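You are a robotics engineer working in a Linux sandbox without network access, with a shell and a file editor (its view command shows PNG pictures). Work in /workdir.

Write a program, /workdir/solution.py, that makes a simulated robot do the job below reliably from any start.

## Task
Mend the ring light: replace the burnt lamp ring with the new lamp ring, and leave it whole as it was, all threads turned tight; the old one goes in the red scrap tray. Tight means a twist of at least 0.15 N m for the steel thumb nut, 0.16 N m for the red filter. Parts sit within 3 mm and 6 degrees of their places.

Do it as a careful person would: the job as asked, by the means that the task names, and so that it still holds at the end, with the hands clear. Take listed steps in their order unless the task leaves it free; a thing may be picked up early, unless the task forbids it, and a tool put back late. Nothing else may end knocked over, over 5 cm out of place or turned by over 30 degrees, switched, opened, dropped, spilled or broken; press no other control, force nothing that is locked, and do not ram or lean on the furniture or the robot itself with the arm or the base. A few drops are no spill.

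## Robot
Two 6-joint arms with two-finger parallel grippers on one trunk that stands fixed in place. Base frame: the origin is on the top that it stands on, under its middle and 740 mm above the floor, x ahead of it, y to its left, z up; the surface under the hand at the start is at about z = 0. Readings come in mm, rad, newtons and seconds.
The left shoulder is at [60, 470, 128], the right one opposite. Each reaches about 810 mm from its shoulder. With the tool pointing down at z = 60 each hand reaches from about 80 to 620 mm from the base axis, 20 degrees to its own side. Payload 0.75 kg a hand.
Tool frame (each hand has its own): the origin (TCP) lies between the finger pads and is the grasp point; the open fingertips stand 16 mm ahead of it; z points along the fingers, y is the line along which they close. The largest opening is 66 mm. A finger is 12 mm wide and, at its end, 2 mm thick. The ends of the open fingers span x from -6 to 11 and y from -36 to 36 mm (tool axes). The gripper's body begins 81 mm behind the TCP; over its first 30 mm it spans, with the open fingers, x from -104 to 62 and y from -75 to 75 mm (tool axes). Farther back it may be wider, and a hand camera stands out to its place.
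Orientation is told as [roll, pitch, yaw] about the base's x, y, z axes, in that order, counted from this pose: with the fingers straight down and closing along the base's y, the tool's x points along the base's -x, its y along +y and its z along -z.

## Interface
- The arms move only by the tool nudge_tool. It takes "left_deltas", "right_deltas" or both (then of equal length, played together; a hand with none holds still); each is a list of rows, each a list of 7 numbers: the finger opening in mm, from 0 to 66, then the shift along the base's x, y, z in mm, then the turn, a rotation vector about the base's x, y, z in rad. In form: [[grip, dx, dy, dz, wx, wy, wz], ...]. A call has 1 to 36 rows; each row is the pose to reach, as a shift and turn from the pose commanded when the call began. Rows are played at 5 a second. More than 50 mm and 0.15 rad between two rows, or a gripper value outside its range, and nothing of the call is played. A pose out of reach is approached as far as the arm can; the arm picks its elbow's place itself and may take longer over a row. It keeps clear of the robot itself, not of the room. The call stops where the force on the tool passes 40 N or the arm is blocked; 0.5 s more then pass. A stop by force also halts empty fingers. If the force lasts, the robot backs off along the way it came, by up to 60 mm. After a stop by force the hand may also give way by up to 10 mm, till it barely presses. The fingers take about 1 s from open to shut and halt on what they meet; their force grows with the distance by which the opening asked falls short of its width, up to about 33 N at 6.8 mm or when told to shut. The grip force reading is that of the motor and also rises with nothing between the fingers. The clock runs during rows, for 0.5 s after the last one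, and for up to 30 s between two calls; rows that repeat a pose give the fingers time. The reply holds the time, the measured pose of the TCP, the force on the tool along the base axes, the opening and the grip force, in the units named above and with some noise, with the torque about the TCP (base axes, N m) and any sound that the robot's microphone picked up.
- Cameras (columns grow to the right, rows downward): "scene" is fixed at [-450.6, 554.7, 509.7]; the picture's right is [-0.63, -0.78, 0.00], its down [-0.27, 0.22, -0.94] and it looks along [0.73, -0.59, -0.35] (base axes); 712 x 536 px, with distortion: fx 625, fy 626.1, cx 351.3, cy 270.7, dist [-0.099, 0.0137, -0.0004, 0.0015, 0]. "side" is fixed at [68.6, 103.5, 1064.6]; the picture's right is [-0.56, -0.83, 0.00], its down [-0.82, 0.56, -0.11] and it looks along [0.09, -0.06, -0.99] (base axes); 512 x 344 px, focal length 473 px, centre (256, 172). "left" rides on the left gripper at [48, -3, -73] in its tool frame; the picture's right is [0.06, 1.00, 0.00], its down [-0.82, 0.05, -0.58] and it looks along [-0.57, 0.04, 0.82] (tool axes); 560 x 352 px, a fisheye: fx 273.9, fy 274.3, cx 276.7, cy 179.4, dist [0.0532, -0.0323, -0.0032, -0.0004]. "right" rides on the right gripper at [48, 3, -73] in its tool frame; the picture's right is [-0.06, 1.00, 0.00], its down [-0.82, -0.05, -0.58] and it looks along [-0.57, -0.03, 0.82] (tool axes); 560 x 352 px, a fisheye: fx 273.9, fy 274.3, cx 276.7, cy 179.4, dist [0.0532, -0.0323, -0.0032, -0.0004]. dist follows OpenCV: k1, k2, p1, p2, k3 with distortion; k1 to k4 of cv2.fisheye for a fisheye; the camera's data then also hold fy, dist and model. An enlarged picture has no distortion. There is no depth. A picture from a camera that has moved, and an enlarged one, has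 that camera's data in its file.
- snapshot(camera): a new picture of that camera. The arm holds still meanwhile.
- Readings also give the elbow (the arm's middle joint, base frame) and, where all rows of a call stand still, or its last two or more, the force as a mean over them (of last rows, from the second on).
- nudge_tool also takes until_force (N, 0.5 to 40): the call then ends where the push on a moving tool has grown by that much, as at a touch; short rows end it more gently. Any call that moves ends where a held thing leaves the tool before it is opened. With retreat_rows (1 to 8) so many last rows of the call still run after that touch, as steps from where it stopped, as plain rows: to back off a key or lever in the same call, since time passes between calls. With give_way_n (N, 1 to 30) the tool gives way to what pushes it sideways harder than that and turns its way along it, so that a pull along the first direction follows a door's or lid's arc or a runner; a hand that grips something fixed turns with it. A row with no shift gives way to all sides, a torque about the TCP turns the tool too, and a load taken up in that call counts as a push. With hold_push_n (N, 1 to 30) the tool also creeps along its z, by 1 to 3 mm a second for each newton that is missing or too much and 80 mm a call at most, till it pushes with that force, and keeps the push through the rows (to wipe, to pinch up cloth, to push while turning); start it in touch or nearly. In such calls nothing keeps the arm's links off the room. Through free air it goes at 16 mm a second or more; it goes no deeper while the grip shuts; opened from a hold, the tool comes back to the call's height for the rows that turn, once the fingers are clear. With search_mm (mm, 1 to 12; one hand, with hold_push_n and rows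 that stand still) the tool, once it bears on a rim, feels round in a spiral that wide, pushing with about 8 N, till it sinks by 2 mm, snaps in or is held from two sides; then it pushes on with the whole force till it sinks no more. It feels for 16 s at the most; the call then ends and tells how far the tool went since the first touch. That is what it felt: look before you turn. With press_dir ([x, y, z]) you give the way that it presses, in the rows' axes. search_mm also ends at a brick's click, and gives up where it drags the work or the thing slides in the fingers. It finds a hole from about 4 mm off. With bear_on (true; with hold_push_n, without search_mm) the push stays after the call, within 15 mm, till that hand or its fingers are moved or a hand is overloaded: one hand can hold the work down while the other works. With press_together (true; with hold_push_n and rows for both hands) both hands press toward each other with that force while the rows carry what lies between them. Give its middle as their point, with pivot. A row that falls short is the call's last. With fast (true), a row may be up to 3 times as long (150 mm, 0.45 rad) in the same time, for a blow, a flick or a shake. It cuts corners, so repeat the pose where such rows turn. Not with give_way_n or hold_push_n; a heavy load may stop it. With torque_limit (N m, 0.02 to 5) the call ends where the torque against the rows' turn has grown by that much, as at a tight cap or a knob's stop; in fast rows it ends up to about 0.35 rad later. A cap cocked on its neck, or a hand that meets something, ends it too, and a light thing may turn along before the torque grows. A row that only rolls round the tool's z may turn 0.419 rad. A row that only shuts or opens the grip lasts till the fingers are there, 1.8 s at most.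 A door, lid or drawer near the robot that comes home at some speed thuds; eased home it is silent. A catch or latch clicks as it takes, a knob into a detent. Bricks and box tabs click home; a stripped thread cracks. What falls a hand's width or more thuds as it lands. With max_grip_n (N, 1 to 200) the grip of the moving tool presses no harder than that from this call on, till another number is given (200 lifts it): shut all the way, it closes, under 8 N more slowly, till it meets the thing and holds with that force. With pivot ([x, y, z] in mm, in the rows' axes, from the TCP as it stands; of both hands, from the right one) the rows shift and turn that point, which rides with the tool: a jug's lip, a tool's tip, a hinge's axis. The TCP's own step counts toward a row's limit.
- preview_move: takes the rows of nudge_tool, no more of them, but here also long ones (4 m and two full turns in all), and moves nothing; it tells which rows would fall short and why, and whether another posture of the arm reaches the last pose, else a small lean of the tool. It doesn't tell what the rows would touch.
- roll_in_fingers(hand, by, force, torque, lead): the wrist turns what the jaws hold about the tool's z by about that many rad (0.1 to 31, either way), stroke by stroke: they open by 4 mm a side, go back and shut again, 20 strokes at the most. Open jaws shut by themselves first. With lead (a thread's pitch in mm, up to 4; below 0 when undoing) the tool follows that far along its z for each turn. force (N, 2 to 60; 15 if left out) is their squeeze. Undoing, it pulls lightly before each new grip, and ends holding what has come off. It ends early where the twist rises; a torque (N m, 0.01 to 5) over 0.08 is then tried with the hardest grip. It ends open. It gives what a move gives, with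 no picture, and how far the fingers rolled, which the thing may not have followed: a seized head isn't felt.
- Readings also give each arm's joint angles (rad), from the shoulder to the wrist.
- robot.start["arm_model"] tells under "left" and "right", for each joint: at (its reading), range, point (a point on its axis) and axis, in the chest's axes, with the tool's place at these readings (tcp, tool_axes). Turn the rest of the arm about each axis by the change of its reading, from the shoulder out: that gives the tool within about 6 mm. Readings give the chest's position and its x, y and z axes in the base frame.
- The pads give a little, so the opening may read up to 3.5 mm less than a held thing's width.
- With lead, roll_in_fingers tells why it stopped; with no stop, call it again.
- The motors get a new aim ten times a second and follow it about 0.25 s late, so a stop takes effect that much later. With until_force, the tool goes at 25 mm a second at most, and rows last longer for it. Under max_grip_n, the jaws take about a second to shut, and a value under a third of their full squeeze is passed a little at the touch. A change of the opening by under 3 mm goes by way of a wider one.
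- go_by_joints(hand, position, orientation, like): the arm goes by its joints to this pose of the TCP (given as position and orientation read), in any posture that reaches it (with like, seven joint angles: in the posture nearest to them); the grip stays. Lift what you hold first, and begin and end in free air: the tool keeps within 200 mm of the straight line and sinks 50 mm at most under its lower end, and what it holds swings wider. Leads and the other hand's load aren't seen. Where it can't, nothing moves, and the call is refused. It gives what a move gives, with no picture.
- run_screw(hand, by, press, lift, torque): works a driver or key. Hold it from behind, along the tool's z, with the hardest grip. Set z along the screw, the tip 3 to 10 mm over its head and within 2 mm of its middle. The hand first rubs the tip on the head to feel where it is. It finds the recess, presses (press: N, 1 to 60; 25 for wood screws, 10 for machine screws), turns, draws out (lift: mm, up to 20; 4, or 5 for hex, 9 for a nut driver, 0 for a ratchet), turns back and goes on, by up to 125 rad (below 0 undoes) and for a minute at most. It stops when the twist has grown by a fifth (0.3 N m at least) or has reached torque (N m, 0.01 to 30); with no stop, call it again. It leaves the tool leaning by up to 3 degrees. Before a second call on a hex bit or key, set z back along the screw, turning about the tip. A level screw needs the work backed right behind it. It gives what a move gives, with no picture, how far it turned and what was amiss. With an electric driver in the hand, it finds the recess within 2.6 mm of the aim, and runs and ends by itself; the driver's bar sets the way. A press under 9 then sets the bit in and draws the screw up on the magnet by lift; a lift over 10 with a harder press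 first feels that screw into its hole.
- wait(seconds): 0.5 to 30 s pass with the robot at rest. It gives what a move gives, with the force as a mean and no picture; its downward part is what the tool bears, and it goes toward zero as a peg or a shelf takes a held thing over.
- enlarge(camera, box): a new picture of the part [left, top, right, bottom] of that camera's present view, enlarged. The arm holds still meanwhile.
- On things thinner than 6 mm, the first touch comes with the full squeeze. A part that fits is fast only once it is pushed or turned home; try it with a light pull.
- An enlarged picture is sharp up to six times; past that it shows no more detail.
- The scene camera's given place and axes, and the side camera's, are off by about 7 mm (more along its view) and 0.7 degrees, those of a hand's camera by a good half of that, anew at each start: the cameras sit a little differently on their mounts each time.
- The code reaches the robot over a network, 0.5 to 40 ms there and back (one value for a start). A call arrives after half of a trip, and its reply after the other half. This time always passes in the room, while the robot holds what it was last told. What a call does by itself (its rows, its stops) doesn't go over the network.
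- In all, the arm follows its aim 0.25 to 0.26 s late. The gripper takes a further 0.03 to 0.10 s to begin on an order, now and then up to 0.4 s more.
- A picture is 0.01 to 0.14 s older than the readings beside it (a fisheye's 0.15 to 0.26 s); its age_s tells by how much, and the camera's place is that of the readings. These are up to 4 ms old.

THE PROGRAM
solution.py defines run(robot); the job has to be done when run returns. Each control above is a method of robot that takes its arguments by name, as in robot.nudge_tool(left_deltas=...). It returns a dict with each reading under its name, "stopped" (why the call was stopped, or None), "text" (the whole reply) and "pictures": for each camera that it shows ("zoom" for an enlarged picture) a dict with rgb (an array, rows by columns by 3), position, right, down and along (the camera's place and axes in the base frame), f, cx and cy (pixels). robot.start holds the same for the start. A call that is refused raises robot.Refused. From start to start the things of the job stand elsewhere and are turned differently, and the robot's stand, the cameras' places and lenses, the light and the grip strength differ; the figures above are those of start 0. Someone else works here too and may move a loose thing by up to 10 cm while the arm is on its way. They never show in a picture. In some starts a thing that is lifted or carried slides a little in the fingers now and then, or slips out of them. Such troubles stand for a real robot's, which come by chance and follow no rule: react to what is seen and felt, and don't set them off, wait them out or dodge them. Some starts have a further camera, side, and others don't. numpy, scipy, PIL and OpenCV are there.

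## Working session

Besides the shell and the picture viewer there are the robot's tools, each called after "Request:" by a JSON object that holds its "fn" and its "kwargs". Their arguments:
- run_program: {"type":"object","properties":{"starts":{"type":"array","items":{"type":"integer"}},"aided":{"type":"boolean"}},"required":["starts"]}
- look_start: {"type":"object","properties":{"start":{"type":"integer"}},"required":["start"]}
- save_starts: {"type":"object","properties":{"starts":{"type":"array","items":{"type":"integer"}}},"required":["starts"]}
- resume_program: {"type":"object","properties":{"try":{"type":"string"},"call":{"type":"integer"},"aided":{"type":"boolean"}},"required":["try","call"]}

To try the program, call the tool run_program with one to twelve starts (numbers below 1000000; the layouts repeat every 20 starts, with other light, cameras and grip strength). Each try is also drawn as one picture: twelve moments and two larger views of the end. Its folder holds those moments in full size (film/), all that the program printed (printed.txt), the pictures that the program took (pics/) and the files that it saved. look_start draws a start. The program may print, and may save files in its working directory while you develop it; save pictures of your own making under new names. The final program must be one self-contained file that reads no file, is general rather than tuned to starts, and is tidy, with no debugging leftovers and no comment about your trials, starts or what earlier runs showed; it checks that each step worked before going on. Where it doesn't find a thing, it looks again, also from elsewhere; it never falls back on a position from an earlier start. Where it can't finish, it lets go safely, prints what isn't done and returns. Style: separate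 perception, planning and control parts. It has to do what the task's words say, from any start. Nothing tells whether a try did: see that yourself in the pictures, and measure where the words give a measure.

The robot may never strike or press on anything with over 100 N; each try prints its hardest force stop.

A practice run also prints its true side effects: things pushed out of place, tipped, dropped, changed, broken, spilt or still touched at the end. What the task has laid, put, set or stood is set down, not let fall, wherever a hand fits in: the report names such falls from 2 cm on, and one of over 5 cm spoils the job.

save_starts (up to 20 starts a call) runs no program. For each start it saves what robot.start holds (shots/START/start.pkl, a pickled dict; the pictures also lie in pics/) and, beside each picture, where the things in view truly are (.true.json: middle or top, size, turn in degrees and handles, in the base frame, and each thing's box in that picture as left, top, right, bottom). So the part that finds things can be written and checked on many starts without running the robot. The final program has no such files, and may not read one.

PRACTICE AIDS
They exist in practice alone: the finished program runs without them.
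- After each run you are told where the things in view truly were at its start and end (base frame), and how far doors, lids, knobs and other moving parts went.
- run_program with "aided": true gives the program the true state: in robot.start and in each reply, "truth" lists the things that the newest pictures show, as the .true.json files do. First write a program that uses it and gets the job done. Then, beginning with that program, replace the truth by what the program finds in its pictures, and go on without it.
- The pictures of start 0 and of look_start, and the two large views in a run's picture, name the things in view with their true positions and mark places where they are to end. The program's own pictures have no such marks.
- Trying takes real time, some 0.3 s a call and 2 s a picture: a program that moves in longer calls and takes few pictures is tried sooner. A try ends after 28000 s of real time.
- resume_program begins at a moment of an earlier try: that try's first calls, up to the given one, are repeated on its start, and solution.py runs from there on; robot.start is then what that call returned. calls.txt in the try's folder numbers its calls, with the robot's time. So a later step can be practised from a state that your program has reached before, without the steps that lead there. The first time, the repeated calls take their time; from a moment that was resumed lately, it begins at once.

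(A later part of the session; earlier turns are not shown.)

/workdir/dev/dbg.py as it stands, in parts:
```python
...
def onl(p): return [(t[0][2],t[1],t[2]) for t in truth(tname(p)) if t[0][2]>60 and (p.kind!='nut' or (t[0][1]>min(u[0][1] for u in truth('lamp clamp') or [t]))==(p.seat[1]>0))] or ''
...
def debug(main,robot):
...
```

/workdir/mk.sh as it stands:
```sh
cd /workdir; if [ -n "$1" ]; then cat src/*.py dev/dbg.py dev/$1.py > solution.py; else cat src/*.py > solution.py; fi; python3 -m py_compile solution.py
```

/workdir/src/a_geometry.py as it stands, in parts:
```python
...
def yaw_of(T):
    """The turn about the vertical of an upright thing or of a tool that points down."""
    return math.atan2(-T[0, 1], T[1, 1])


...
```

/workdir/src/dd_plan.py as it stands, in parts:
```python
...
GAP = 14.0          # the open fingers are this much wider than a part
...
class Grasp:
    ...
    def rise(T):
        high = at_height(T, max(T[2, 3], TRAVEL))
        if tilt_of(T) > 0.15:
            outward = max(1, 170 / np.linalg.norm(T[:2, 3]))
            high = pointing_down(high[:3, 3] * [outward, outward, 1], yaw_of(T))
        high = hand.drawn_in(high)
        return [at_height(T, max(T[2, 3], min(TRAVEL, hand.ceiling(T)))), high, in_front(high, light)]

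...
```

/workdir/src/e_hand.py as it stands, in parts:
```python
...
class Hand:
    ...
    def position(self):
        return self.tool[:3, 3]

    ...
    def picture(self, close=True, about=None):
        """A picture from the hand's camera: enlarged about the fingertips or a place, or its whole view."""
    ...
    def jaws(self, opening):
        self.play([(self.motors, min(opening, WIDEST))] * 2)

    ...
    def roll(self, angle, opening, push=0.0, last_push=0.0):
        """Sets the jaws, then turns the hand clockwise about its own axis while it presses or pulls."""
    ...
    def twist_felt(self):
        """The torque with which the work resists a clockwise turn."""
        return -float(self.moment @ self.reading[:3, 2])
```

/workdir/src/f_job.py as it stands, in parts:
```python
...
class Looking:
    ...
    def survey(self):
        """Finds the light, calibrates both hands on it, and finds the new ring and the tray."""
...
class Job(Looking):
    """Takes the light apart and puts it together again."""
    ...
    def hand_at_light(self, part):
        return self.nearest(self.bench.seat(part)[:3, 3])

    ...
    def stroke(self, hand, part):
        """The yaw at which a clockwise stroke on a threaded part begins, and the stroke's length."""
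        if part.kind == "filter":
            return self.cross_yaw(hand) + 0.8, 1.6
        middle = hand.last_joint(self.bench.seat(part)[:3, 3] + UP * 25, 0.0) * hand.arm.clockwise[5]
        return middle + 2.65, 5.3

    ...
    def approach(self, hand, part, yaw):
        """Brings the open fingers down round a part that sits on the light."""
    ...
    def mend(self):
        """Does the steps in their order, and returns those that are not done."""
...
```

Request:
{"fn": "run_program", "kwargs": {"starts": [151,152,153,154,155,156,157,158,159,160,161,162], "aided": false}}

```text
start 151: the program ran to its end; ended at 1342 s after 845 calls; force stops 0; side effects: none; picture: runs/034_start151/film.png
truly, at the start (base frame, mm): lamp ring middle [200.0, -213.0, 7.0], turned -46.0 degrees; reflector ring middle [360.0, 80.0, 82.0], turned -90.0 degrees; diffuser ring middle [360.0, 80.0, 93.0], turned -90.0 degrees; polariser ring middle [360.0, 80.0, 103.0], turned -90.0 degrees; lamp clamp middle [360.0, 80.0, 113.0], turned -90.0 degrees; steel thumb nut middle [360.0, 123.0, 125.0], turned -90.0 degrees; steel thumb nut middle [360.0, 37.0, 125.0], turned -90.0 degrees; red filter middle [360.0, 80.0, 124.0], turned -90.0 degrees; burnt lamp ring middle [360.0, 80.0, 69.0], turned -90.0 degrees; red scrap tray top [247.0, 74.0, 4.0], turned 7.0 degrees; scrap tray middle [247.0, 74.0, 14.0], turned 7.0 degrees; ring light leaflet middle [607.0, 148.0, 133.0], turned -89.0 degrees
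truly, at the end (base frame, mm): lamp ring middle [361.0, 80.0, 69.0], turned -47.0 degrees; reflector ring middle [360.0, 79.0, 82.0], turned -20.0 degrees; diffuser ring middle [360.0, 79.0, 93.0], turned -90.0 degrees; polariser ring middle [360.0, 79.0, 103.0], turned -100.0 degrees; lamp clamp middle [360.0, 79.0, 113.0], turned -90.0 degrees; steel thumb nut middle [360.0, 123.0, 125.0], turned 124.0 degrees; steel thumb nut middle [360.0, 37.0, 125.0], turned 173.0 degrees; red filter middle [360.0, 80.0, 124.0], turned -49.0 degrees; burnt lamp ring middle [249.0, 75.0, 11.0], turned -80.0 degrees; red scrap tray top [247.0, 74.0, 4.0], turned 7.0 degrees; scrap tray middle [247.0, 74.0, 14.0], turned 7.0 degrees
The ring light is mended.

start 152: the program ran to its end; ended at 1338 s after 847 calls; force stops 0; side effects: none; picture: runs/034_start152/film.png
truly, at the start (base frame, mm): lamp ring middle [297.0, -68.0, 7.0], turned 87.0 degrees; reflector ring middle [260.0, 80.0, 82.0], turned -90.0 degrees; diffuser ring middle [260.0, 80.0, 93.0], turned -90.0 degrees; polariser ring middle [260.0, 80.0, 103.0], turned -90.0 degrees; lamp clamp middle [260.0, 80.0, 113.0], turned -90.0 degrees; steel thumb nut middle [260.0, 123.0, 125.0], turned -90.0 degrees; steel thumb nut middle [260.0, 37.0, 125.0], turned -90.0 degrees; red filter middle [260.0, 80.0, 124.0], turned -90.0 degrees; burnt lamp ring middle [260.0, 80.0, 69.0], turned -90.0 degrees; red scrap tray top [230.0, -220.0, 4.0], turned -90.0 degrees; scrap tray middle [230.0, -220.0, 14.0], turned -90.0 degrees; ring light leaflet middle [529.0, 113.0, 133.0], turned -87.0 degrees
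truly, at the end (base frame, mm): lamp ring middle [261.0, 80.0, 69.0], turned 118.0 degrees; reflector ring middle [261.0, 80.0, 82.0], turned -38.0 degrees; diffuser ring middle [260.0, 80.0, 93.0], turned -90.0 degrees; polariser ring middle [260.0, 80.0, 103.0], turned -89.0 degrees; lamp clamp middle [260.0, 79.0, 113.0], turned -90.0 degrees; steel thumb nut middle [260.0, 123.0, 125.0], turned 175.0 degrees; steel thumb nut middle [260.0, 37.0, 125.0], turned 170.0 degrees; red filter middle [260.0, 80.0, 124.0], turned -7.0 degrees; burnt lamp ring middle [230.0, -218.0, 11.0], turned -149.0 degrees; red scrap tray top [230.0, -220.0, 4.0], turned -90.0 degrees; scrap tray middle [230.0, -220.0, 14.0], turned -90.0 degrees; pen pot middle [600.0, -420.0, 49.0], turned -90.0 degrees; notebook middle [550.0, 540.0, 7.0], turned -82.0 degrees
The ring light is mended.

start 153: the program ran to its end; ended at 1308 s after 802 calls; force stops 0; side effects: none; picture: runs/034_start153/film.png
truly, at the start (base frame, mm): lamp ring middle [360.0, -178.0, 7.0], turned -91.0 degrees; reflector ring middle [260.0, -20.0, 82.0], turned -90.0 degrees; diffuser ring middle [260.0, -20.0, 93.0], turned -90.0 degrees; polariser ring middle [260.0, -20.0, 103.0], turned -90.0 degrees; lamp clamp middle [260.0, -20.0, 113.0], turned -90.0 degrees; steel thumb nut middle [260.0, 23.0, 125.0], turned -90.0 degrees; steel thumb nut middle [260.0, -63.0, 125.0], turned -90.0 degrees; red filter middle [260.0, -20.0, 124.0], turned -90.0 degrees; burnt lamp ring middle [260.0, -20.0, 69.0], turned -90.0 degrees; red scrap tray top [216.0, -227.0, 4.0], turned -99.0 degrees; scrap tray middle [216.0, -227.0, 14.0], turned -99.0 degrees; ring light leaflet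 middle [533.0, -23.0, 133.0], turned -96.0 degrees; notebook middle [550.0, 440.0, 7.0], turned -82.0 degrees
truly, at the end (base frame, mm): lamp ring middle [260.0, -19.0, 69.0], turned -111.0 degrees; reflector ring middle [260.0, -19.0, 82.0], turned -91.0 degrees; diffuser ring middle [260.0, -19.0, 93.0], turned 31.0 degrees; polariser ring middle [260.0, -19.0, 103.0], turned -123.0 degrees; lamp clamp middle [260.0, -19.0, 113.0], turned -90.0 degrees; steel thumb nut middle [260.0, 23.0, 125.0], turned -156.0 degrees; steel thumb nut middle [260.0, -63.0, 125.0], turned -175.0 degrees; red filter middle [260.0, -20.0, 124.0], turned -53.0 degrees; burnt lamp ring middle [217.0, -225.0, 11.0], turned -36.0 degrees; red scrap tray top [216.0, -227.0, 4.0], turned -99.0 degrees; scrap tray middle [216.0, -227.0, 14.0], turned -99.0 degrees; notebook middle [550.0, 440.0, 7.0], turned -82.0 degrees; pen pot middle [600.0, -520.0, 49.0], turned -90.0 degrees
The ring light is mended.

start 154: the program ran to its end; ended at 1224 s after 758 calls; force stops 0; side effects: none; picture: runs/034_start154/film.png
truly, at the start (base frame, mm): lamp ring middle [89.0, -94.0, 7.0], turned 161.0 degrees; reflector ring middle [310.0, 80.0, 82.0], turned -90.0 degrees; diffuser ring middle [310.0, 80.0, 93.0], turned -90.0 degrees; polariser ring middle [310.0, 80.0, 103.0], turned -90.0 degrees; lamp clamp middle [310.0, 80.0, 113.0], turned -90.0 degrees; steel thumb nut middle [310.0, 123.0, 125.0], turned -90.0 degrees; steel thumb nut middle [310.0, 37.0, 125.0], turned -90.0 degrees; red filter middle [310.0, 80.0, 124.0], turned -90.0 degrees; burnt lamp ring middle [310.0, 80.0, 69.0], turned -90.0 degrees; red scrap tray top [362.0, -64.0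, 4.0], turned 21.0 degrees; scrap tray middle [362.0, -64.0, 14.0], turned 21.0 degrees; ring light leaflet middle [583.0, -12.0, 133.0], turned -85.0 degrees
truly, at the end (base frame, mm): lamp ring middle [311.0, 80.0, 69.0], turned 130.0 degrees; reflector ring middle [311.0, 80.0, 82.0], turned -72.0 degrees; diffuser ring middle [310.0, 80.0, 93.0], turned -88.0 degrees; polariser ring middle [310.0, 79.0, 103.0], turned -90.0 degrees; lamp clamp middle [311.0, 80.0, 113.0], turned -90.0 degrees; steel thumb nut middle [310.0, 123.0, 125.0], turned 179.0 degrees; steel thumb nut middle [310.0, 37.0, 125.0], turned 174.0 degrees; red filter middle [310.0, 80.0, 124.0], turned -65.0 degrees; burnt lamp ring middle [363.0, -66.0, 11.0], turned -100.0 degrees; red scrap tray top [362.0, -64.0, 4.0], turned 21.0 degrees; pen pot middle [650.0, -420.0, 49.0], turned -90.0 degrees; notebook middle [600.0, 540.0, 7.0], turned -82.0 degrees
The ring light is mended.

start 155: the program ran to its end; ended at 1284 s after 776 calls; force stops 0; side effects: none; picture: runs/034_start155/film.png
truly, at the start (base frame, mm): lamp ring middle [74.0, 140.0, 7.0], turned -66.0 degrees; reflector ring middle [210.0, 30.0, 82.0], turned -90.0 degrees; diffuser ring middle [210.0, 30.0, 93.0], turned -90.0 degrees; polariser ring middle [210.0, 30.0, 103.0], turned -90.0 degrees; lamp clamp middle [210.0, 30.0, 113.0], turned -90.0 degrees; steel thumb nut middle [210.0, 73.0, 125.0], turned -90.0 degrees; steel thumb nut middle [210.0, -13.0, 125.0], turned -90.0 degrees; red filter middle [210.0, 30.0, 124.0], turned -90.0 degrees; burnt lamp ring middle [210.0, 30.0, 69.0], turned -90.0 degrees; red scrap tray top [180.0, -270.0, 4.0], turned -90.0 degrees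; ring light leaflet middle [400.0, -35.0, 133.0], turned -87.0 degrees; scrap tray middle [180.0, -270.0, 14.0], turned -90.0 degrees
truly, at the end (base frame, mm): lamp ring middle [211.0, 30.0, 69.0], turned -97.0 degrees; reflector ring middle [210.0, 29.0, 82.0], turned -90.0 degrees; diffuser ring middle [210.0, 29.0, 93.0], turned -102.0 degrees; polariser ring middle [210.0, 29.0, 103.0], turned -91.0 degrees; lamp clamp middle [209.0, 30.0, 113.0], turned -90.0 degrees; steel thumb nut middle [210.0, 73.0, 125.0], turned -157.0 degrees; steel thumb nut middle [210.0, -13.0, 125.0], turned 146.0 degrees; red filter middle [210.0, 30.0, 124.0], turned -78.0 degrees; burnt lamp ring middle [183.0, -269.0, 11.0], turned 142.0 degrees; red scrap tray top [180.0, -270.0, 4.0], turned -90.0 degrees; scrap tray middle [180.0, -270.0, 14.0], turned -90.0 degrees; pen pot middle [550.0, -470.0, 49.0], turned -90.0 degrees; notebook middle [500.0, 490.0, 7.0], turned -82.0 degrees; ring light leaflet middle [400.0, -35.0, 133.0], turned -87.0 degrees
The ring light is mended.

start 156: the program ran to its end; ended at 1362 s after 827 calls; force stops 0; side effects: none; picture: runs/034_start156/film.png
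truly, at the start (base frame, mm): lamp ring middle [212.0, -101.0, 7.0], turned 22.0 degrees; reflector ring middle [260.0, 30.0, 82.0], turned -90.0 degrees; diffuser ring middle [260.0, 30.0, 93.0], turned -90.0 degrees; polariser ring middle [260.0, 30.0, 103.0], turned -90.0 degrees; lamp clamp middle [260.0, 30.0, 113.0], turned -90.0 degrees; steel thumb nut middle [260.0, 73.0, 125.0], turned -90.0 degrees; steel thumb nut middle [260.0, -13.0, 125.0], turned -90.0 degrees; red filter middle [260.0, 30.0, 124.0], turned -90.0 degrees; burnt lamp ring middle [260.0, 30.0, 69.0], turned -90.0 degrees; red scrap tray top [230.0, -270.0, 4.0], turned -90.0 degrees; ring light leaflet middle [465.0, 46.0, 133.0], turned -81.0 degrees; scrap tray middle [230.0, -270.0, 14.0], turned -90.0 degrees
truly, at the end (base frame, mm): lamp ring middle [260.0, 29.0, 69.0], turned 103.0 degrees; reflector ring middle [259.0, 30.0, 82.0], turned -82.0 degrees; diffuser ring middle [261.0, 30.0, 93.0], turned -80.0 degrees; polariser ring middle [260.0, 29.0, 103.0], turned -158.0 degrees; lamp clamp middle [261.0, 29.0, 113.0], turned -90.0 degrees; steel thumb nut middle [260.0, 73.0, 125.0], turned 174.0 degrees; steel thumb nut middle [260.0, -13.0, 125.0], turned -64.0 degrees; red filter middle [260.0, 30.0, 124.0], turned -50.0 degrees; burnt lamp ring middle [230.0, -269.0, 11.0], turned 38.0 degrees; red scrap tray top [230.0, -270.0, 4.0], turned -90.0 degrees; scrap tray middle [230.0, -270.0, 14.0], turned -90.0 degrees; notebook middle [550.0, 490.0, 7.0], turned -82.0 degrees; pen pot middle [600.0, -470.0, 49.0], turned -90.0 degrees
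The ring light is mended.

start 157: the program ran to its end; ended at 1265 s after 780 calls; force stops 0; side effects: none; picture: runs/034_start157/film.png
truly, at the start (base frame, mm): lamp ring middle [142.0, -128.0, 7.0], turned -123.0 degrees; reflector ring middle [260.0, 80.0, 82.0], turned -90.0 degrees; diffuser ring middle [260.0, 80.0, 93.0], turned -90.0 degrees; polariser ring middle [260.0, 80.0, 103.0], turned -90.0 degrees; lamp clamp middle [260.0, 80.0, 113.0], turned -90.0 degrees; steel thumb nut middle [260.0, 123.0, 125.0], turned -90.0 degrees; steel thumb nut middle [260.0, 37.0, 125.0], turned -90.0 degrees; red filter middle [260.0, 80.0, 124.0], turned -90.0 degrees; burnt lamp ring middle [260.0, 80.0, 69.0], turned -90.0 degrees; red scrap tray top [275.0, -80.0, 4.0], turned -85.0 degrees; scrap tray middle [275.0, -80.0, 14.0], turned -85.0 degrees; ring light leaflet middle [525.0, 3.0, 133.0], turned -89.0 degrees
truly, at the end (base frame, mm): lamp ring middle [260.0, 79.0, 69.0], turned -172.0 degrees; reflector ring middle [260.0, 80.0, 82.0], turned -89.0 degrees; diffuser ring middle [260.0, 80.0, 93.0], turned -100.0 degrees; polariser ring middle [260.0, 79.0, 103.0], turned 162.0 degrees; lamp clamp middle [261.0, 80.0, 113.0], turned -90.0 degrees; steel thumb nut middle [260.0, 123.0, 125.0], turned 174.0 degrees; steel thumb nut middle [260.0, 37.0, 125.0], turned 169.0 degrees; red filter middle [260.0, 80.0, 124.0], turned -62.0 degrees; burnt lamp ring middle [276.0, -78.0, 11.0], turned -29.0 degrees; red scrap tray top [275.0, -80.0, 4.0], turned -85.0 degrees; pen pot middle [600.0, -420.0, 49.0], turned -90.0 degrees; scrap tray middle [275.0, -80.0, 14.0], turned -85.0 degrees
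The ring light is mended.

start 158: the program ran to its end; ended at 1303 s after 796 calls; force stops 0; side effects: none; picture: runs/034_start158/film.png
truly, at the start (base frame, mm): lamp ring middle [107.0, 174.0, 7.0], turned 108.0 degrees; reflector ring middle [210.0, 80.0, 82.0], turned -90.0 degrees; diffuser ring middle [210.0, 80.0, 93.0], turned -90.0 degrees; polariser ring middle [210.0, 80.0, 103.0], turned -90.0 degrees; lamp clamp middle [210.0, 80.0, 113.0], turned -90.0 degrees; steel thumb nut middle [210.0, 123.0, 125.0], turned -90.0 degrees; steel thumb nut middle [210.0, 37.0, 125.0], turned -90.0 degrees; red filter middle [210.0, 80.0, 124.0], turned -90.0 degrees; burnt lamp ring middle [210.0, 80.0, 69.0], turned -90.0 degrees; red scrap tray top [225.0, -35.0, 4.0], turned 7.0 degrees; scrap tray middle [225.0, -35.0, 14.0], turned 7.0 degrees; ring light leaflet middle [442.0, 107.0, 133.0], turned -92.0 degrees; notebook middle [500.0, 540.0, 7.0], turned -82.0 degrees
truly, at the end (base frame, mm): lamp ring middle [209.0, 80.0, 69.0], turned -111.0 degrees; reflector ring middle [210.0, 80.0, 82.0], turned -139.0 degrees; diffuser ring middle [211.0, 79.0, 93.0], turned 12.0 degrees; polariser ring middle [211.0, 80.0, 103.0], turned -90.0 degrees; lamp clamp middle [210.0, 79.0, 113.0], turned -90.0 degrees; steel thumb nut middle [210.0, 123.0, 125.0], turned 168.0 degrees; steel thumb nut middle [210.0, 37.0, 125.0], turned 161.0 degrees; red filter middle [210.0, 80.0, 124.0], turned -68.0 degrees; burnt lamp ring middle [227.0, -36.0, 11.0], turned -120.0 degrees; red scrap tray top [225.0, -35.0, 4.0], turned 8.0 degrees; pen pot middle [550.0, -420.0, 49.0], turned -90.0 degrees; notebook middle [500.0, 540.0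, 7.0], turned -82.0 degrees; ring light leaflet middle [442.0, 107.0, 133.0], turned -92.0 degrees; steel parts dish middle [520.0, -690.0, 21.0], turned -90.0 degrees
Amiss: stopped in row 7 (left hand): the held thing left the tool; the commanded pose is now the measured one.
The ring light is mended.

start 159: the program ran to its end; ended at 1252 s after 753 calls; force stops 0; side effects: none; picture: runs/034_start159/film.png
truly, at the start (base frame, mm): lamp ring middle [160.0, 207.0, 7.0], turned 43.0 degrees; reflector ring middle [210.0, 80.0, 82.0], turned -90.0 degrees; diffuser ring middle [210.0, 80.0, 93.0], turned -90.0 degrees; polariser ring middle [210.0, 80.0, 103.0], turned -90.0 degrees; lamp clamp middle [210.0, 80.0, 113.0], turned -90.0 degrees; steel thumb nut middle [210.0, 123.0, 125.0], turned -90.0 degrees; steel thumb nut middle [210.0, 37.0, 125.0], turned -90.0 degrees; red filter middle [210.0, 80.0, 124.0], turned -90.0 degrees; burnt lamp ring middle [210.0, 80.0, 69.0], turned -90.0 degrees; red scrap tray top [180.0, -220.0, 4.0], turned -90.0 degrees; ring light leaflet middle [422.0, 65.0, 133.0], turned -92.0 degrees; scrap tray middle [180.0, -220.0, 14.0], turned -90.0 degrees; notebook middle [500.0, 540.0, 7.0], turned -82.0 degrees
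truly, at the end (base frame, mm): lamp ring middle [211.0, 80.0, 69.0], turned -177.0 degrees; reflector ring middle [211.0, 80.0, 82.0], turned -84.0 degrees; diffuser ring middle [210.0, 79.0, 93.0], turned -99.0 degrees; polariser ring middle [211.0, 80.0, 103.0], turned -89.0 degrees; lamp clamp middle [210.0, 80.0, 113.0], turned -90.0 degrees; steel thumb nut middle [210.0, 123.0, 125.0], turned 156.0 degrees; steel thumb nut middle [210.0, 37.0, 125.0], turned 163.0 degrees; red filter middle [210.0, 80.0, 124.0], turned -64.0 degrees; burnt lamp ring middle [178.0, -218.0, 11.0], turned 11.0 degrees; red scrap tray top [180.0, -220.0, 4.0], turned -90.0 degrees; scrap tray middle [180.0, -220.0, 14.0], turned -90.0 degrees; notebook middle [500.0, 540.0, 7.0], turned -82.0 degrees; pen pot middle [550.0, -420.0, 49.0], turned -90.0 degrees; ring light leaflet middle [422.0, 65.0, 133.0], turned -92.0 degrees; steel parts dish middle [520.0, -690.0, 21.0], turned -90.0 degrees
The ring light is mended.

start 160: the program ran to its end; ended at 1256 s after 773 calls; force stops 0; side effects: none; picture: runs/034_start160/film.png
truly, at the start (base frame, mm): lamp ring middle [128.0, 112.0, 7.0], turned 10.0 degrees; reflector ring middle [260.0, 80.0, 82.0], turned -90.0 degrees; diffuser ring middle [260.0, 80.0, 93.0], turned -90.0 degrees; polariser ring middle [260.0, 80.0, 103.0], turned -90.0 degrees; lamp clamp middle [260.0, 80.0, 113.0], turned -90.0 degrees; steel thumb nut middle [260.0, 123.0, 125.0], turned -90.0 degrees; steel thumb nut middle [260.0, 37.0, 125.0], turned -90.0 degrees; red filter middle [260.0, 80.0, 124.0], turned -90.0 degrees; burnt lamp ring middle [260.0, 80.0, 69.0], turned -90.0 degrees; red scrap tray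 top [230.0, -220.0, 4.0], turned -90.0 degrees; ring light leaflet middle [505.0, 198.0, 133.0], turned -80.0 degrees; scrap tray middle [230.0, -220.0, 14.0], turned -90.0 degrees
truly, at the end (base frame, mm): lamp ring middle [260.0, 79.0, 69.0], turned 9.0 degrees; reflector ring middle [261.0, 80.0, 82.0], turned -79.0 degrees; diffuser ring middle [261.0, 80.0, 93.0], turned -81.0 degrees; polariser ring middle [260.0, 79.0, 103.0], turned -90.0 degrees; lamp clamp middle [260.0, 81.0, 113.0], turned -90.0 degrees; steel thumb nut middle [260.0, 123.0, 125.0], turned 174.0 degrees; steel thumb nut middle [260.0, 37.0, 125.0], turned -74.0 degrees; red filter middle [260.0, 80.0, 124.0], turned -59.0 degrees; burnt lamp ring middle [228.0, -220.0, 11.0], turned -149.0 degrees; red scrap tray top [230.0, -220.0, 4.0], turned -90.0 degrees; scrap tray middle [230.0, -220.0, 14.0], turned -90.0 degrees; ring light leaflet middle [505.0, 198.0, 133.0], turned -80.0 degrees; pen pot middle [600.0, -420.0, 49.0], turned -90.0 degrees; notebook middle [550.0, 540.0, 7.0], turned -82.0 degrees
The ring light is mended.

start 161: the program ran to its end; ended at 1442 s after 880 calls; force stops 0; side effects: none; picture: runs/034_start161/film.png
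truly, at the start (base frame, mm): lamp ring middle [226.0, -146.0, 7.0], turned -85.0 degrees; reflector ring middle [260.0, 30.0, 82.0], turned -90.0 degrees; diffuser ring middle [260.0, 30.0, 93.0], turned -90.0 degrees; polariser ring middle [260.0, 30.0, 103.0], turned -90.0 degrees; lamp clamp middle [260.0, 30.0, 113.0], turned -90.0 degrees; steel thumb nut middle [260.0, 73.0, 125.0], turned -90.0 degrees; steel thumb nut middle [260.0, -13.0, 125.0], turned -90.0 degrees; red filter middle [260.0, 30.0, 124.0], turned -90.0 degrees; burnt lamp ring middle [260.0, 30.0, 69.0], turned -90.0 degrees; red scrap tray top [230.0, -270.0, 4.0], turned -90.0 degrees; scrap tray middle [230.0, -270.0, 14.0], turned -90.0 degrees; notebook middle [550.0, 490.0, 7.0], turned -82.0 degrees; ring light leaflet middle [443.0, 60.0, 133.0], turned -97.0 degrees
truly, at the end (base frame, mm): lamp ring middle [261.0, 30.0, 69.0], turned 145.0 degrees; reflector ring middle [260.0, 29.0, 82.0], turned -88.0 degrees; diffuser ring middle [260.0, 29.0, 93.0], turned -82.0 degrees; polariser ring middle [261.0, 30.0, 103.0], turned -83.0 degrees; lamp clamp middle [260.0, 30.0, 113.0], turned -90.0 degrees; steel thumb nut middle [260.0, 73.0, 125.0], turned 166.0 degrees; steel thumb nut middle [260.0, -13.0, 125.0], turned 178.0 degrees; red filter middle [260.0, 30.0, 124.0], turned -69.0 degrees; burnt lamp ring middle [229.0, -270.0, 11.0], turned 35.0 degrees; red scrap tray top [230.0, -270.0, 4.0], turned -90.0 degrees; scrap tray middle [230.0, -270.0, 14.0], turned -90.0 degrees; notebook middle [550.0, 490.0, 7.0], turned -82.0 degrees; pen pot middle [600.0, -470.0, 49.0], turned -90.0 degrees; ring light leaflet middle [443.0, 60.0, 133.0], turned -97.0 degrees
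Amiss: the right thumb nut is not in the fingers.
The ring light is mended.

start 162: the program ran to its end; ended at 1279 s after 786 calls; force stops 0; side effects: none; picture: runs/034_start162/film.png
truly, at the start (base frame, mm): lamp ring middle [162.0, 93.0, 7.0], turned 175.0 degrees; reflector ring middle [310.0, 30.0, 82.0], turned -90.0 degrees; diffuser ring middle [310.0, 30.0, 93.0], turned -90.0 degrees; polariser ring middle [310.0, 30.0, 103.0], turned -90.0 degrees; lamp clamp middle [310.0, 30.0, 113.0], turned -90.0 degrees; steel thumb nut middle [310.0, 73.0, 125.0], turned -90.0 degrees; steel thumb nut middle [310.0, -13.0, 125.0], turned -90.0 degrees; red filter middle [310.0, 30.0, 124.0], turned -90.0 degrees; burnt lamp ring middle [310.0, 30.0, 69.0], turned -90.0 degrees; red scrap tray top [339.0, -130.0, 4.0], turned 67.0 degrees; scrap tray middle [339.0, -130.0, 14.0], turned 67.0 degrees; ring light leaflet middle [601.0, 68.0, 133.0], turned -95.0 degrees
truly, at the end (base frame, mm): lamp ring middle [309.0, 30.0, 69.0], turned 175.0 degrees; reflector ring middle [310.0, 31.0, 82.0], turned -90.0 degrees; diffuser ring middle [311.0, 30.0, 93.0], turned -90.0 degrees; polariser ring middle [310.0, 29.0, 103.0], turned -90.0 degrees; lamp clamp middle [311.0, 30.0, 113.0], turned -90.0 degrees; steel thumb nut middle [310.0, 73.0, 125.0], turned 169.0 degrees; steel thumb nut middle [310.0, -13.0, 125.0], turned 170.0 degrees; red filter middle [310.0, 30.0, 124.0], turned -74.0 degrees; burnt lamp ring middle [340.0, -129.0, 11.0], turned -20.0 degrees; red scrap tray top [339.0, -130.0, 4.0], turned 67.0 degrees; notebook middle [600.0, 490.0, 7.0], turned -82.0 degrees; scrap tray middle [339.0, -130.0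, 14.0], turned 67.0 degrees
The ring light is mended.
```

```bash
cd /workdir; cp solution.py /workdir/dev/solution_034.py; cp -r src /tmp/src_bak9; cat /tmp/s3.txt | cut -c1-220 | grep -v "^[0-9]* ok [0-9]*$"; wc -l /tmp/s3.txt; ls dev | tr '\n' ' '; ls runs/034_start156; tail -5 runs/034_start156/calls.txt; cat dev/dbg.py
```

```text
211 FAIL 9 L [210.  30.] leaf 105/-3 tray [ 180. -270.]/-0 new [110.  12.] {} ['Amiss: no hand can get at the new lamp ring.'] ['put on the new lamp ring']
53 /tmp/s3.txt
dbg.py dims0.py e1.py e10.py e2.py e3.py e4.py e5.py e6.py e7.py e8.py e9.py e_hand_v1.py ed.py ef.py full.py g.py h1.py lib.py m0.py pics.py res.py rolls.py show.py sim.py slides.py solution_034.py sum.py t1.py t10.py t11.py t12.py t13.py t14.py t2.py t20.py t21.py t22.py t23.py t24.py t25.py t26.py t27.py t28.py t29.py t3.py t30.py t31.py t32.py t33.py t34.py t35.py t36.py t37.py t38.py t39.py t4.py t40.py t41.py t42.py t43.py t44.py t45.py t46.py t47.py t48.py t49.py t5.py t50.py t51.py t52.py t53.py t54.py t55.py t56.py t57.py t58.py t59.py t6.py t60.py t61.py t62.py t63.py t64.py t65.py t66.py t67.py t68.py t69.py t7.py t70.py t71.py t8.py t9.py calls.txt
film
film.png
pics
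printed.txt
solution.py
823 1355.2 s nudge_tool
824 1356.1 s nudge_tool
825 1357.5 s nudge_tool
826 1357.5 s enlarge
827 1362.3 s nudge_tool


# ---------------- debugging hooks (development only)
import os, pickle, traceback, functools, time
np.set_printoptions(precision=1,suppress=True,linewidth=190)
TXT=open('log.txt','w'); LAST={'t':0}; LOG=[]; DEPTH=[0]; CALLS=[0]
def say(*a): print('%4d %4.0f'%(CALLS[0],LAST['t']),' '*DEPTH[0],*a,file=TXT,flush=True)
def truth(name): return [(t.get('centre'),t['yaw'],t.get('tilt')) for t in LAST.get('truth',[]) if t['name']==name]
def tname(p): return 'steel thumb nut' if p.kind=='nut' else {'new lamp ring':'lamp ring'}.get(p.name,p.name)
class Spy:
    def __init__(s,r): s.r=r; s.start=r.start; s.Refused=r.Refused; LAST.update(r.start)
    def __getattr__(s,n):
        def f(**k):
            r=getattr(s.r,n)(**k); CALLS[0]+=1; LAST.update(r)
            if r.get('stopped'): say('STOPPED',r['stopped'][:90],r['left_contact_force'],r['right_contact_force'],r['left_position'],r['right_position'])
            for l in r['text'].split('\n'):
                if l and not l.startswith(('t:','left_','right_','chest','stopped','stops so far')) and n not in('enlarge','snapshot') and 'joints allow' not in l: say('TEXT',l[:260])
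            return r
        return f
def brief(a):
    if isinstance(a,Grasp): return brief(a.tool)+'/lean %.2f'%tilt_of(a.grip)
    if isinstance(a,set): a=list(a)
    if isinstance(a,Thing): return a.name
    if isinstance(a,Hand): return a.side
    if isinstance(a,np.ndarray) and a.shape==(4,4): return '%s/%.0f'%(a[:3,3],np.degrees(yaw_of(a)))
    if isinstance(a,Fit): return 'fit%.2f'%a.score
    if isinstance(a,(list,tuple)): return '['+' '.join(map(brief,a))+']'
    if isinstance(a,View): return 'view'
    if isinstance(a,float): return '%.2f'%a
    return str(a)
def trace(cls,name,after=None,head=True):
    f=getattr(cls,name)
    def g(self,*a,**k):
        if head: say('>',name,*map(brief,a)); DEPTH[0]+=1
        try: r=f(self,*a,**k)
        except Trouble as e:
            if head: DEPTH[0]-=1
            if not getattr(e,'told',0): say('!',name,e); e.told=1
            raise
        except Exception as e:
            if head: DEPTH[0]-=1
            if not getattr(e,'told',0): say('!! EXC',traceback.format_exc()[-1200:]); print('EXC',repr(e)); e.told=1
            raise
        if head: DEPTH[0]-=1
        if after: after(self,r,*a,**k)
        return r
    setattr(cls,name,g)
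def state(h): return '%s yaw %.0f w %.1f F %s tw %.2f'%(h.position,np.degrees(yaw_of(h.tool)),h.width,h.force,h.twist_felt())
for n in 'survey seek_light calibrate search pick_up fetch park scrap approach unscrew take_off set_on screw_down put_on clear_hands locate verify inspect find_on_light turn_over clear_away'.split():
    if hasattr(Job,n): trace(Job,n)
def _pic(h,v,close=True,about=None):
    v.n=CALLS[0]; LOG.append(dict(n=v.n,side=h.side,f=v.focal,c=v.centre,model=v.model,dist=v.dist,cam=v.camera,M=h.calibration.mount,width=h.width,table=v.table,load=h.load and h.load.name,grip=h.grip,truth=LAST.get('truth'),light=JOB[0].bench.light,mounted=[p.name for p in JOB[0].bench.mounted]))
    LAST['cam']=v.camera; LAST['view']=v
trace(Hand,'picture',_pic,False)
_add=Calibration.add_sighting
def _a(c,q,fit,place):
    g=gap(inv(c.tool(q)@c.mount)@place,fit.T,c.PIVOT); _add(c,q,fit,place); LOG[-1]['T']=fit.T; say('sight %.2f'%fit.score,g*[57,57,57,1,1,1])
Calibration.add_sighting=_a
trace(Job,'check_grip',lambda j,r,h,v:say('grip',gap(h.load.grasp(),h.grip,(0,0,h.load.hold))*[57,57,57,1,1,1],'w',h.width,'at',(h.tool@h.grip)[:3,3],truth(tname(h.load)) or ''),False)
trace(Job,'find',lambda j,r,h,v,t:say('find',t.name,brief(r),'tilt %.2f'%t.tilt if t.askew else '',truth(tname(t)) or ''),False)
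_fw=fit_ways
def fit_ways(v,p):
    e,pl=_fw(v,p); k=e.argmax(); LOG[-1]['spot']=p; say('  ways',p[:2].round(),'e%.0f'%e[k],'t%.1f'%NUT_WAYS[k][0],brief(pl.get(k))); return e,pl
trace(Job,'travel',lambda j,r,h,g,*a:say('travel',h.side,brief(g),h.miss(g)[0],'lean %.2f'%tilt_of(g) if tilt_of(g)>.1 else ''),False)
trace(Job,'lower_to',lambda j,r,h,g:say('lower_to',brief(g),r),False)
trace(Hand,'settle',lambda h,r,g,w=.6,**k:w<1.3 and say('settle',w,r,h.miss(g)[0]),False)
TW=[]; DRV=[]
_play=Hand.play
def _p(h,steps):
    m0=h.motors.copy(); sag=h.sag-2*h.LOADING*(h.arm.lever(steps[-1][0])-200); _play(h,steps); DRV.append((CALLS[0],h.side,m0,np.array([s[0] for s in steps[-3:]]),len(steps),sag,h.motors.copy(),bool(h.load),h.force.copy()))
Hand.play=_p
def padx(h):
    b=JOB[0].bench; p=min(b.parts[5:],key=lambda p:apart(h.tool,b.seat(p))); return (inv(h.tool)@b.seat(p))[0,3]
def onl(p): return [(t[0][2],t[1],t[2]) for t in truth(tname(p)) if t[0][2]>60 and (p.kind!='nut' or (t[0][1]>min(u[0][1] for u in truth('lamp clamp') or [t]))==(p.seat[1]>0))] or ''
_fol=find_on_light
def find_on_light(v,p,*a):
    r=_fol(v,p,*a); say('lift',p.name,brief(r),onl(p),' '.join(TW)); TW.clear(); LOG[-1]['part']=(p.name,p.lift,r); return r
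trace(Job,'tighten',lambda j,r,h,p,y:(say('tighten',r,' '.join(TW),onl(p)),TW.clear()),False)
trace(Hand,'roll',lambda h,r,a,o,**k:o==0 and (TW.append('%.2f/%.0f'%(h.twist_felt(),padx(h))) if 0<a<.31 else say('roll %.2f'%a,state(h))),False)
trace(Job,'wind_back',lambda j,r,h,p,a:(say('back %.1f'%apart(h.tool,j.bench.seat(p)),'count %.2f'%p.lift,' '.join(TW)),TW.clear()),False)
trace(Hand,'jaws',lambda h,r,o:TW and TW.append('open/%.0f'%padx(h)),False)
trace(Hand,'touch_down',lambda h,r,g:say('touch',r,'%.1f'%-h.miss(g)[0][2],h.force),False)
trace(Hand,'pulls_free',lambda h,r,z:(r or h.force[2]>-11) and say('pull',r,'%.1f'%(h.position[2]-z),h.force),False)
trace(Hand,'move',lambda h,r,*g,**k:k.get('learn',1) or say('push',h.miss(g[-1])[0],state(h)),False)
class _P(pickle.Pickler):
    def persistent_id(s,o):
        if isinstance(o,Spy): return 'robot'
        if isinstance(o,type) and o.__module__==__name__: return o.__name__
def checkpoint(j):
    _P(open('ck_%d.pkl'%CALLS[0],'wb')).dump(j)
def restore(path,robot):
    class U(pickle.Unpickler):
        def persistent_load(s,n): return robot if n=='robot' else globals()[n]
    j=U(open(path,'rb')).load(); JOB[0]=j; CALLS[0]=int(path.split('_')[-1][:-4]); return j
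def _ck(name):
    f=getattr(Job,name)
    def g(s,*a): checkpoint(s); return f(s,*a)
    setattr(Job,name,g)
for n in('dismantle','discard','put_on','locate'):
    if hasattr(Job,n): _ck(n)
JOB=[None]; _init=Job.__init__
def _i(s,r): JOB[0]=s; _init(s,r)
Job.__init__=_i
_run=run
def debug(main,robot):
    t=time.process_time()
    try: main(Spy(robot))
    except Exception as e: say(repr(e) if isinstance(e,Trouble) else traceback.format_exc()[-1500:]); print('CRASH',repr(e))
    finally:
        say('cpu',time.process_time()-t); pickle.dump(LOG,open('log.pkl','wb')); pickle.dump(DRV,open('drv.pkl','wb'))
        try:
            H=JOB[0].bench.room().heights; cv2.imwrite('map.png',cv2.resize(np.uint8(np.clip((H>0)*60+H*1.3,0,255))[::-1,::-1],None,fx=2,fy=2))
        except Exception as e: say(e)
```

View /workdir/runs/034_start156/film.png

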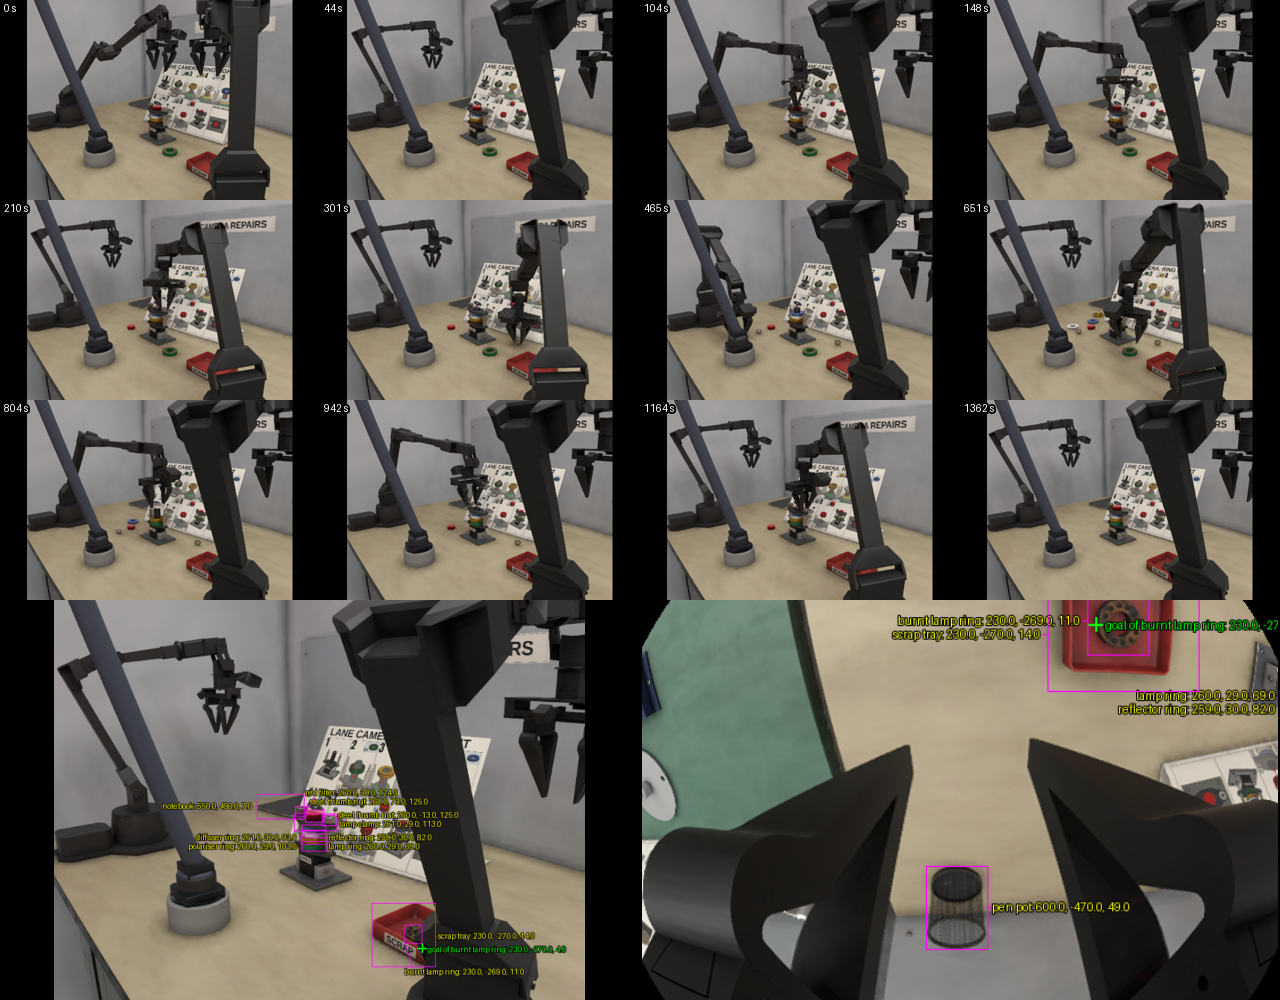

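```bash
cd /workdir; for r in runs/033_*; do echo $r; grep -h "tighten" $r/log.txt | sed -E 's/ +/ /g; s/\/-?[0-9]+//g' | cut -c1-200; done; cat dev/e9.py | head -40; cat dev/res.py
```

```text
runs/033_start135
runs/033_start138
 613 1042 tighten True 0.18 0.21 0.31 0.25 0.16 0.14 open 0.33 0.28 0.10 0.12 0.06 0.16 open [(125.0, 154.0, 0)]
 708 1206 tighten True 0.23 0.19 0.10 0.12 0.25 0.30 open 0.12 0.10 0.20 0.32 0.36 0.30 open [(125.0, 160.0, 0)]
 802 1337 tighten True 0.28 0.35 0.40 0.45 0.41 0.42 open 0.42 0.41 0.35 0.29 0.26 0.24 open [(124.0, -66.0, 0)]
runs/033_start140
 608 993 tighten True 0.18 0.16 0.08 0.09 0.25 0.32 open 0.15 0.12 0.22 0.34 0.33 0.30 open [(125.0, 174.0, 0)]
 688 1147 tighten True 0.26 0.14 0.14 0.14 0.23 0.33 open 0.11 0.15 0.29 0.40 0.39 0.29 open [(125.0, 169.0, 0)]
 772 1269 tighten True 0.24 0.30 0.31 0.38 0.41 0.44 open 0.32 0.37 0.42 0.49 0.48 0.38 open [(124.0, -74.0, 0)]
runs/033_start141
 636 1045 tighten True 0.20 0.21 0.08 0.13 0.30 0.33 open 0.12 0.12 0.26 0.33 0.32 0.23 open [(125.0, 168.0, 0)]
 717 1198 tighten True 0.09 0.20 0.25 0.27 0.28 0.37 open 0.08 0.13 0.31 0.32 0.30 0.26 open [(125.0, 153.0, 0)]
 804 1332 tighten True 0.25 0.31 0.22 0.22 0.27 0.38 open 0.27 0.26 0.35 0.41 0.39 0.42 open [(124.0, -57.0, 0)]
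runs/033_start142
 594 987 tighten True 0.13 0.24 0.26 0.31 0.33 0.28 open 0.16 0.27 0.35 0.35 0.29 0.28 open [(125.0, 146.0, 0)]
 667 1130 tighten True 0.07 0.13 0.17 0.26 0.25 0.32 open 0.09 0.14 0.25 0.30 0.33 0.33 open [(125.0, 176.0, 0)]
 751 1257 tighten True 0.24 0.31 0.29 0.26 0.33 0.35 open 0.33 0.27 0.31 0.36 0.43 0.43 open [(124.0, -82.0, 0)]
runs/033_start144
 626 1007 tighten True 0.09 0.13 0.21 0.22 0.27 0.34 open 0.15 0.11 0.26 0.33 0.36 0.40 open [(125.0, 173.0, 0)]
 710 1158 tighten True 0.13 0.24 0.23 0.35 0.38 0.42 open 0.16 0.20 0.38 0.43 0.38 0.29 open [(125.0, 170.0, 0)]
 803 1287 tighten True 0.31 0.25 0.29 0.36 0.40 0.44 open 0.28 0.26 0.40 0.49 0.49 0.51 open [(124.0, -55.0, 0)]
runs/033_start145
 636 1057 tighten True 0.19 0.29 0.30 0.35 0.33 0.32 open 0.26 0.32 0.31 0.31 0.26 0.24 open [(125.0, -63.0, 0)]
 734 1229 tighten True 0.17 0.23 0.31 0.29 0.21 0.17 open 0.38 0.30 0.27 0.19 0.17 0.08 open [(125.0, 146.0, 0)]
 823 1360 tighten True 0.23 0.33 0.36 0.37 0.34 0.30 open 0.44 0.38 0.35 0.23 0.16 open [(124.0, -64.0, 0)]
runs/033_start146
 592 989 tighten True 0.15 0.30 0.27 0.33 0.34 0.38 open 0.19 0.29 0.40 0.32 0.28 0.24 open [(125.0, -149.0, 0)]
 685 1157 tighten True 0.20 0.23 0.17 0.11 0.17 0.30 open 0.19 0.11 0.23 0.34 0.37 0.36 open [(125.0, 165.0, 0)]
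 772 1284 tighten True 0.32 0.37 0.41 0.47 0.44 0.53 open 0.43 0.45 0.49 0.55 0.38 0.36 open [(124.0, -69.0, 0)]
runs/033_start147
 689 1103 tighten True 0.20 0.13 0.10 0.12 0.29 0.35 open 0.11 0.12 0.25 0.32 0.29 0.29 open [(125.0, 122.0, 0)]
 775 1259 tighten True 0.22 0.13 0.11 0.12 0.23 0.31 open 0.14 0.10 0.25 0.35 0.33 0.27 open [(125.0, 170.0, 0)]
 880 1413 tighten True 0.30 0.31 0.37 0.44 0.42 0.49 open 0.43 0.43 0.44 0.35 0.29 0.21 open [(124.0, -68.0, 0)]
runs/033_start148
 680 1081 tighten True 0.25 0.19 0.09 0.11 0.22 0.31 open 0.07 0.13 0.22 0.33 0.28 0.31 open [(125.0, 177.0, 0)]
 767 1242 tighten True 0.25 0.20 0.11 0.12 0.19 0.34 open 0.16 0.13 0.18 0.29 0.32 0.26 open [(125.0, 165.0, 0)]
 862 1381 tighten True 0.19 0.23 0.33 0.35 0.42 0.44 open 0.34 0.43 0.47 0.52 0.47 open [(124.0, -71.0, 0)]
runs/033_start149
 626 1020 tighten True 0.26 0.23 0.15 0.10 0.24 0.28 open 0.18 0.16 0.27 0.35 0.39 0.35 open [(125.0, 156.0, 0)]
 718 1180 tighten True 0.23 0.28 0.37 0.30 0.27 0.23 open 0.37 0.36 0.31 0.26 0.23 0.13 open [(125.0, 166.0, 0)]
 813 1318 tighten True 0.37 0.33 0.32 0.33 0.28 0.32 open 0.28 0.28 0.35 0.43 0.44 0.42 open [(124.0, -80.0, 0)]
runs/033_start150
 564 944 tighten True 0.23 0.16 0.07 0.15 0.29 0.33 open 0.07 0.11 0.27 0.30 0.29 0.25 open [(125.0, 168.0, 0)]
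 645 1093 tighten True 0.17 0.26 0.30 0.31 0.37 0.30 open 0.19 0.31 0.35 0.30 0.23 0.18 open [(125.0, 173.0, 0)]
 734 1220 tighten True 0.28 0.21 0.30 0.27 0.36 0.39 open 0.22 0.30 0.38 0.39 0.44 0.36 open [(124.0, -76.0, 0)]
def main(robot):
    j=Job(robot); b=j.bench; j.survey(); nut=b.parts[5]; j.dismantle(nut); checkpoint(j)
    hand=j.hand_at_light(nut); real=Job.find
    def find(s,view,thing):
        t0=thing.tilt; thing.tilt=min(NUT_RESTS,key=lambda t:abs(t-thing.tilt))
        if not thing.tilt:
            r=real(s,view,thing); thing.tilt=t0*(t0<1e-5); return r
        fit=search_edges(view,thing.solids(),inv(view.camera)@thing.place,np.r_[.012,.012,.01 if thing.round else .15,4,4,1.5],view.blockers,(0,0,10),10,1.0)
        T=view.camera@fit.T; say('tipped find %.2f'%thing.tilt,brief(T),brief(fit),[t for t in truth('steel thumb nut') if t[0][2]<30])
        return standing((*T[:2,3],0),yaw_of(T))
    Job.find=find
    def shoot():
        p=nut.place[:3,3]; note=(nut.place.copy(),nut.tilt)
        for T in sighting_poses(hand,p,[250]*3)[1:]+survey_poses(hand)[:3]:
            with suppress(Trouble): j.travel(hand,T,15); j.overlook(hand,[]); LOG[-1]['nut']=note
        for T in sighting_poses(hand,p,[175]*3):
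            with suppress(Trouble): j.travel(hand,T,15); hand.picture(about=p+UP*10); LOG[-1]['nut']=note
    old,gr=Thing.tip_up,Thing.grasps
    def step(to,back):
        t0=nut.tilt
        if to is not None:
            nut.tilt=nut.tilt or 1e-6
            Thing.grasps=lambda s: gr(s)[-1:] if t0 else gr(s)[:1]
            def tip_up(s,grip):
                held=grip@tipped(s.tilt)@standing((0,0,0),math.pi*(t0<.1)); s.tilt=to; return held@inv(tipped(to))
            Thing.tip_up=tip_up
        for _ in range(3):
            if j.pick_up(hand,nut): break
        Thing.tip_up=old; Thing.grasps=(lambda s:gr(s)[-1:]) if back else gr
        j.park(hand,{hand}); Thing.grasps=gr
        say('STATE',nut.tilt,[t for t in truth('steel thumb nut') if t[0][2]<30]); shoot()
    for a in ((1.37,1),(2.94,0),(None,0),(None,0),(.8,0),(None,0)): step(*a)
def run(robot): debug(main,robot)
def main(robot):
    import glob
    j=restore(RES,robot); b=j.bench
    for p,q in zip(b.parts,list_parts()): p.hold=q.hold
    for part in (b.new_ring,*b.parts[1:]):
        if part not in b.mounted: j.put_on(part)
    for h in j.hands: j.rest(h)
def run(robot): debug(main,robot)
```

```bash
cd /workdir; cat > dev/e11.py <<'EOF'
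def probe(j,part,label):
    hand=j.hand_at_light(part); first,sweep=j.stroke(hand,part); yaw=first-sweep
    j.approach(hand,part,yaw)
    free=[]
    for k in range(3): hand.roll(-.06,hand.opening); free.append('%.2f'%hand.twist_felt())
    out=[]
    for k in range(16):
        hand.roll(-.06,0); tw=hand.twist_felt(); hand.picture(); o=onl(part)
        out.append('%.0f:%.2f:%s'%(np.degrees(yaw_of(hand.tool)-yaw),tw,o and '%.0f'%o[0][1]))
    print(label,part.name,hand.side,'free',*free,'|',*out)
    hand.jaws(part.width+GAP); hand.rise(hand.position[2]+22)
def main(robot):
    j=Job(robot)
    if robot.start['t']==0 and ORIG(robot): j.survey(); label='orig'
    else: print(j.mend()); label='after'
    for part in j.bench.parts[:4:-1]: probe(j,part,label)
def ORIG(robot): return abs([t for t in robot.start['truth'] if t['name']=='lamp clamp'][0]['centre'][0]-260)>5
def run(robot): debug(main,robot)
EOF
sh mk.sh e11
```

```text
(no output)
```

```bash
cd /workdir; tail -22 solution.py; ls runs | tail -3; cat /tmp/s3.txt | cut -c1-220 | grep -v "^[0-9]* ok [0-9]*$"; wc -l /tmp/s3.txt
```

```text
        say('cpu',time.process_time()-t); pickle.dump(LOG,open('log.pkl','wb')); pickle.dump(DRV,open('drv.pkl','wb'))
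        try:
            H=JOB[0].bench.room().heights; cv2.imwrite('map.png',cv2.resize(np.uint8(np.clip((H>0)*60+H*1.3,0,255))[::-1,::-1],None,fx=2,fy=2))
        except Exception as e: say(e)
def probe(j,part,label):
    hand=j.hand_at_light(part); first,sweep=j.stroke(hand,part); yaw=first-sweep
    j.approach(hand,part,yaw)
    free=[]
    for k in range(3): hand.roll(-.06,hand.opening); free.append('%.2f'%hand.twist_felt())
    out=[]
    for k in range(16):
        hand.roll(-.06,0); tw=hand.twist_felt(); hand.picture(); o=onl(part)
        out.append('%.0f:%.2f:%s'%(np.degrees(yaw_of(hand.tool)-yaw),tw,o and '%.0f'%o[0][1]))
    print(label,part.name,hand.side,'free',*free,'|',*out)
    hand.jaws(part.width+GAP); hand.rise(hand.position[2]+22)
def main(robot):
    j=Job(robot)
    if robot.start['t']==0 and ORIG(robot): j.survey(); label='orig'
    else: print(j.mend()); label='after'
    for part in j.bench.parts[:4:-1]: probe(j,part,label)
def ORIG(robot): return abs([t for t in robot.start['truth'] if t['name']=='lamp clamp'][0]['centre'][0]-260)>5
def run(robot): debug(main,robot)
034_start160
034_start161
034_start162
211 FAIL 9 L [210.  30.] leaf 105/-3 tray [ 180. -270.]/-0 new [110.  12.] {} ['Amiss: no hand can get at the new lamp ring.'] ['put on the new lamp ring']
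60 /tmp/s3.txt
```

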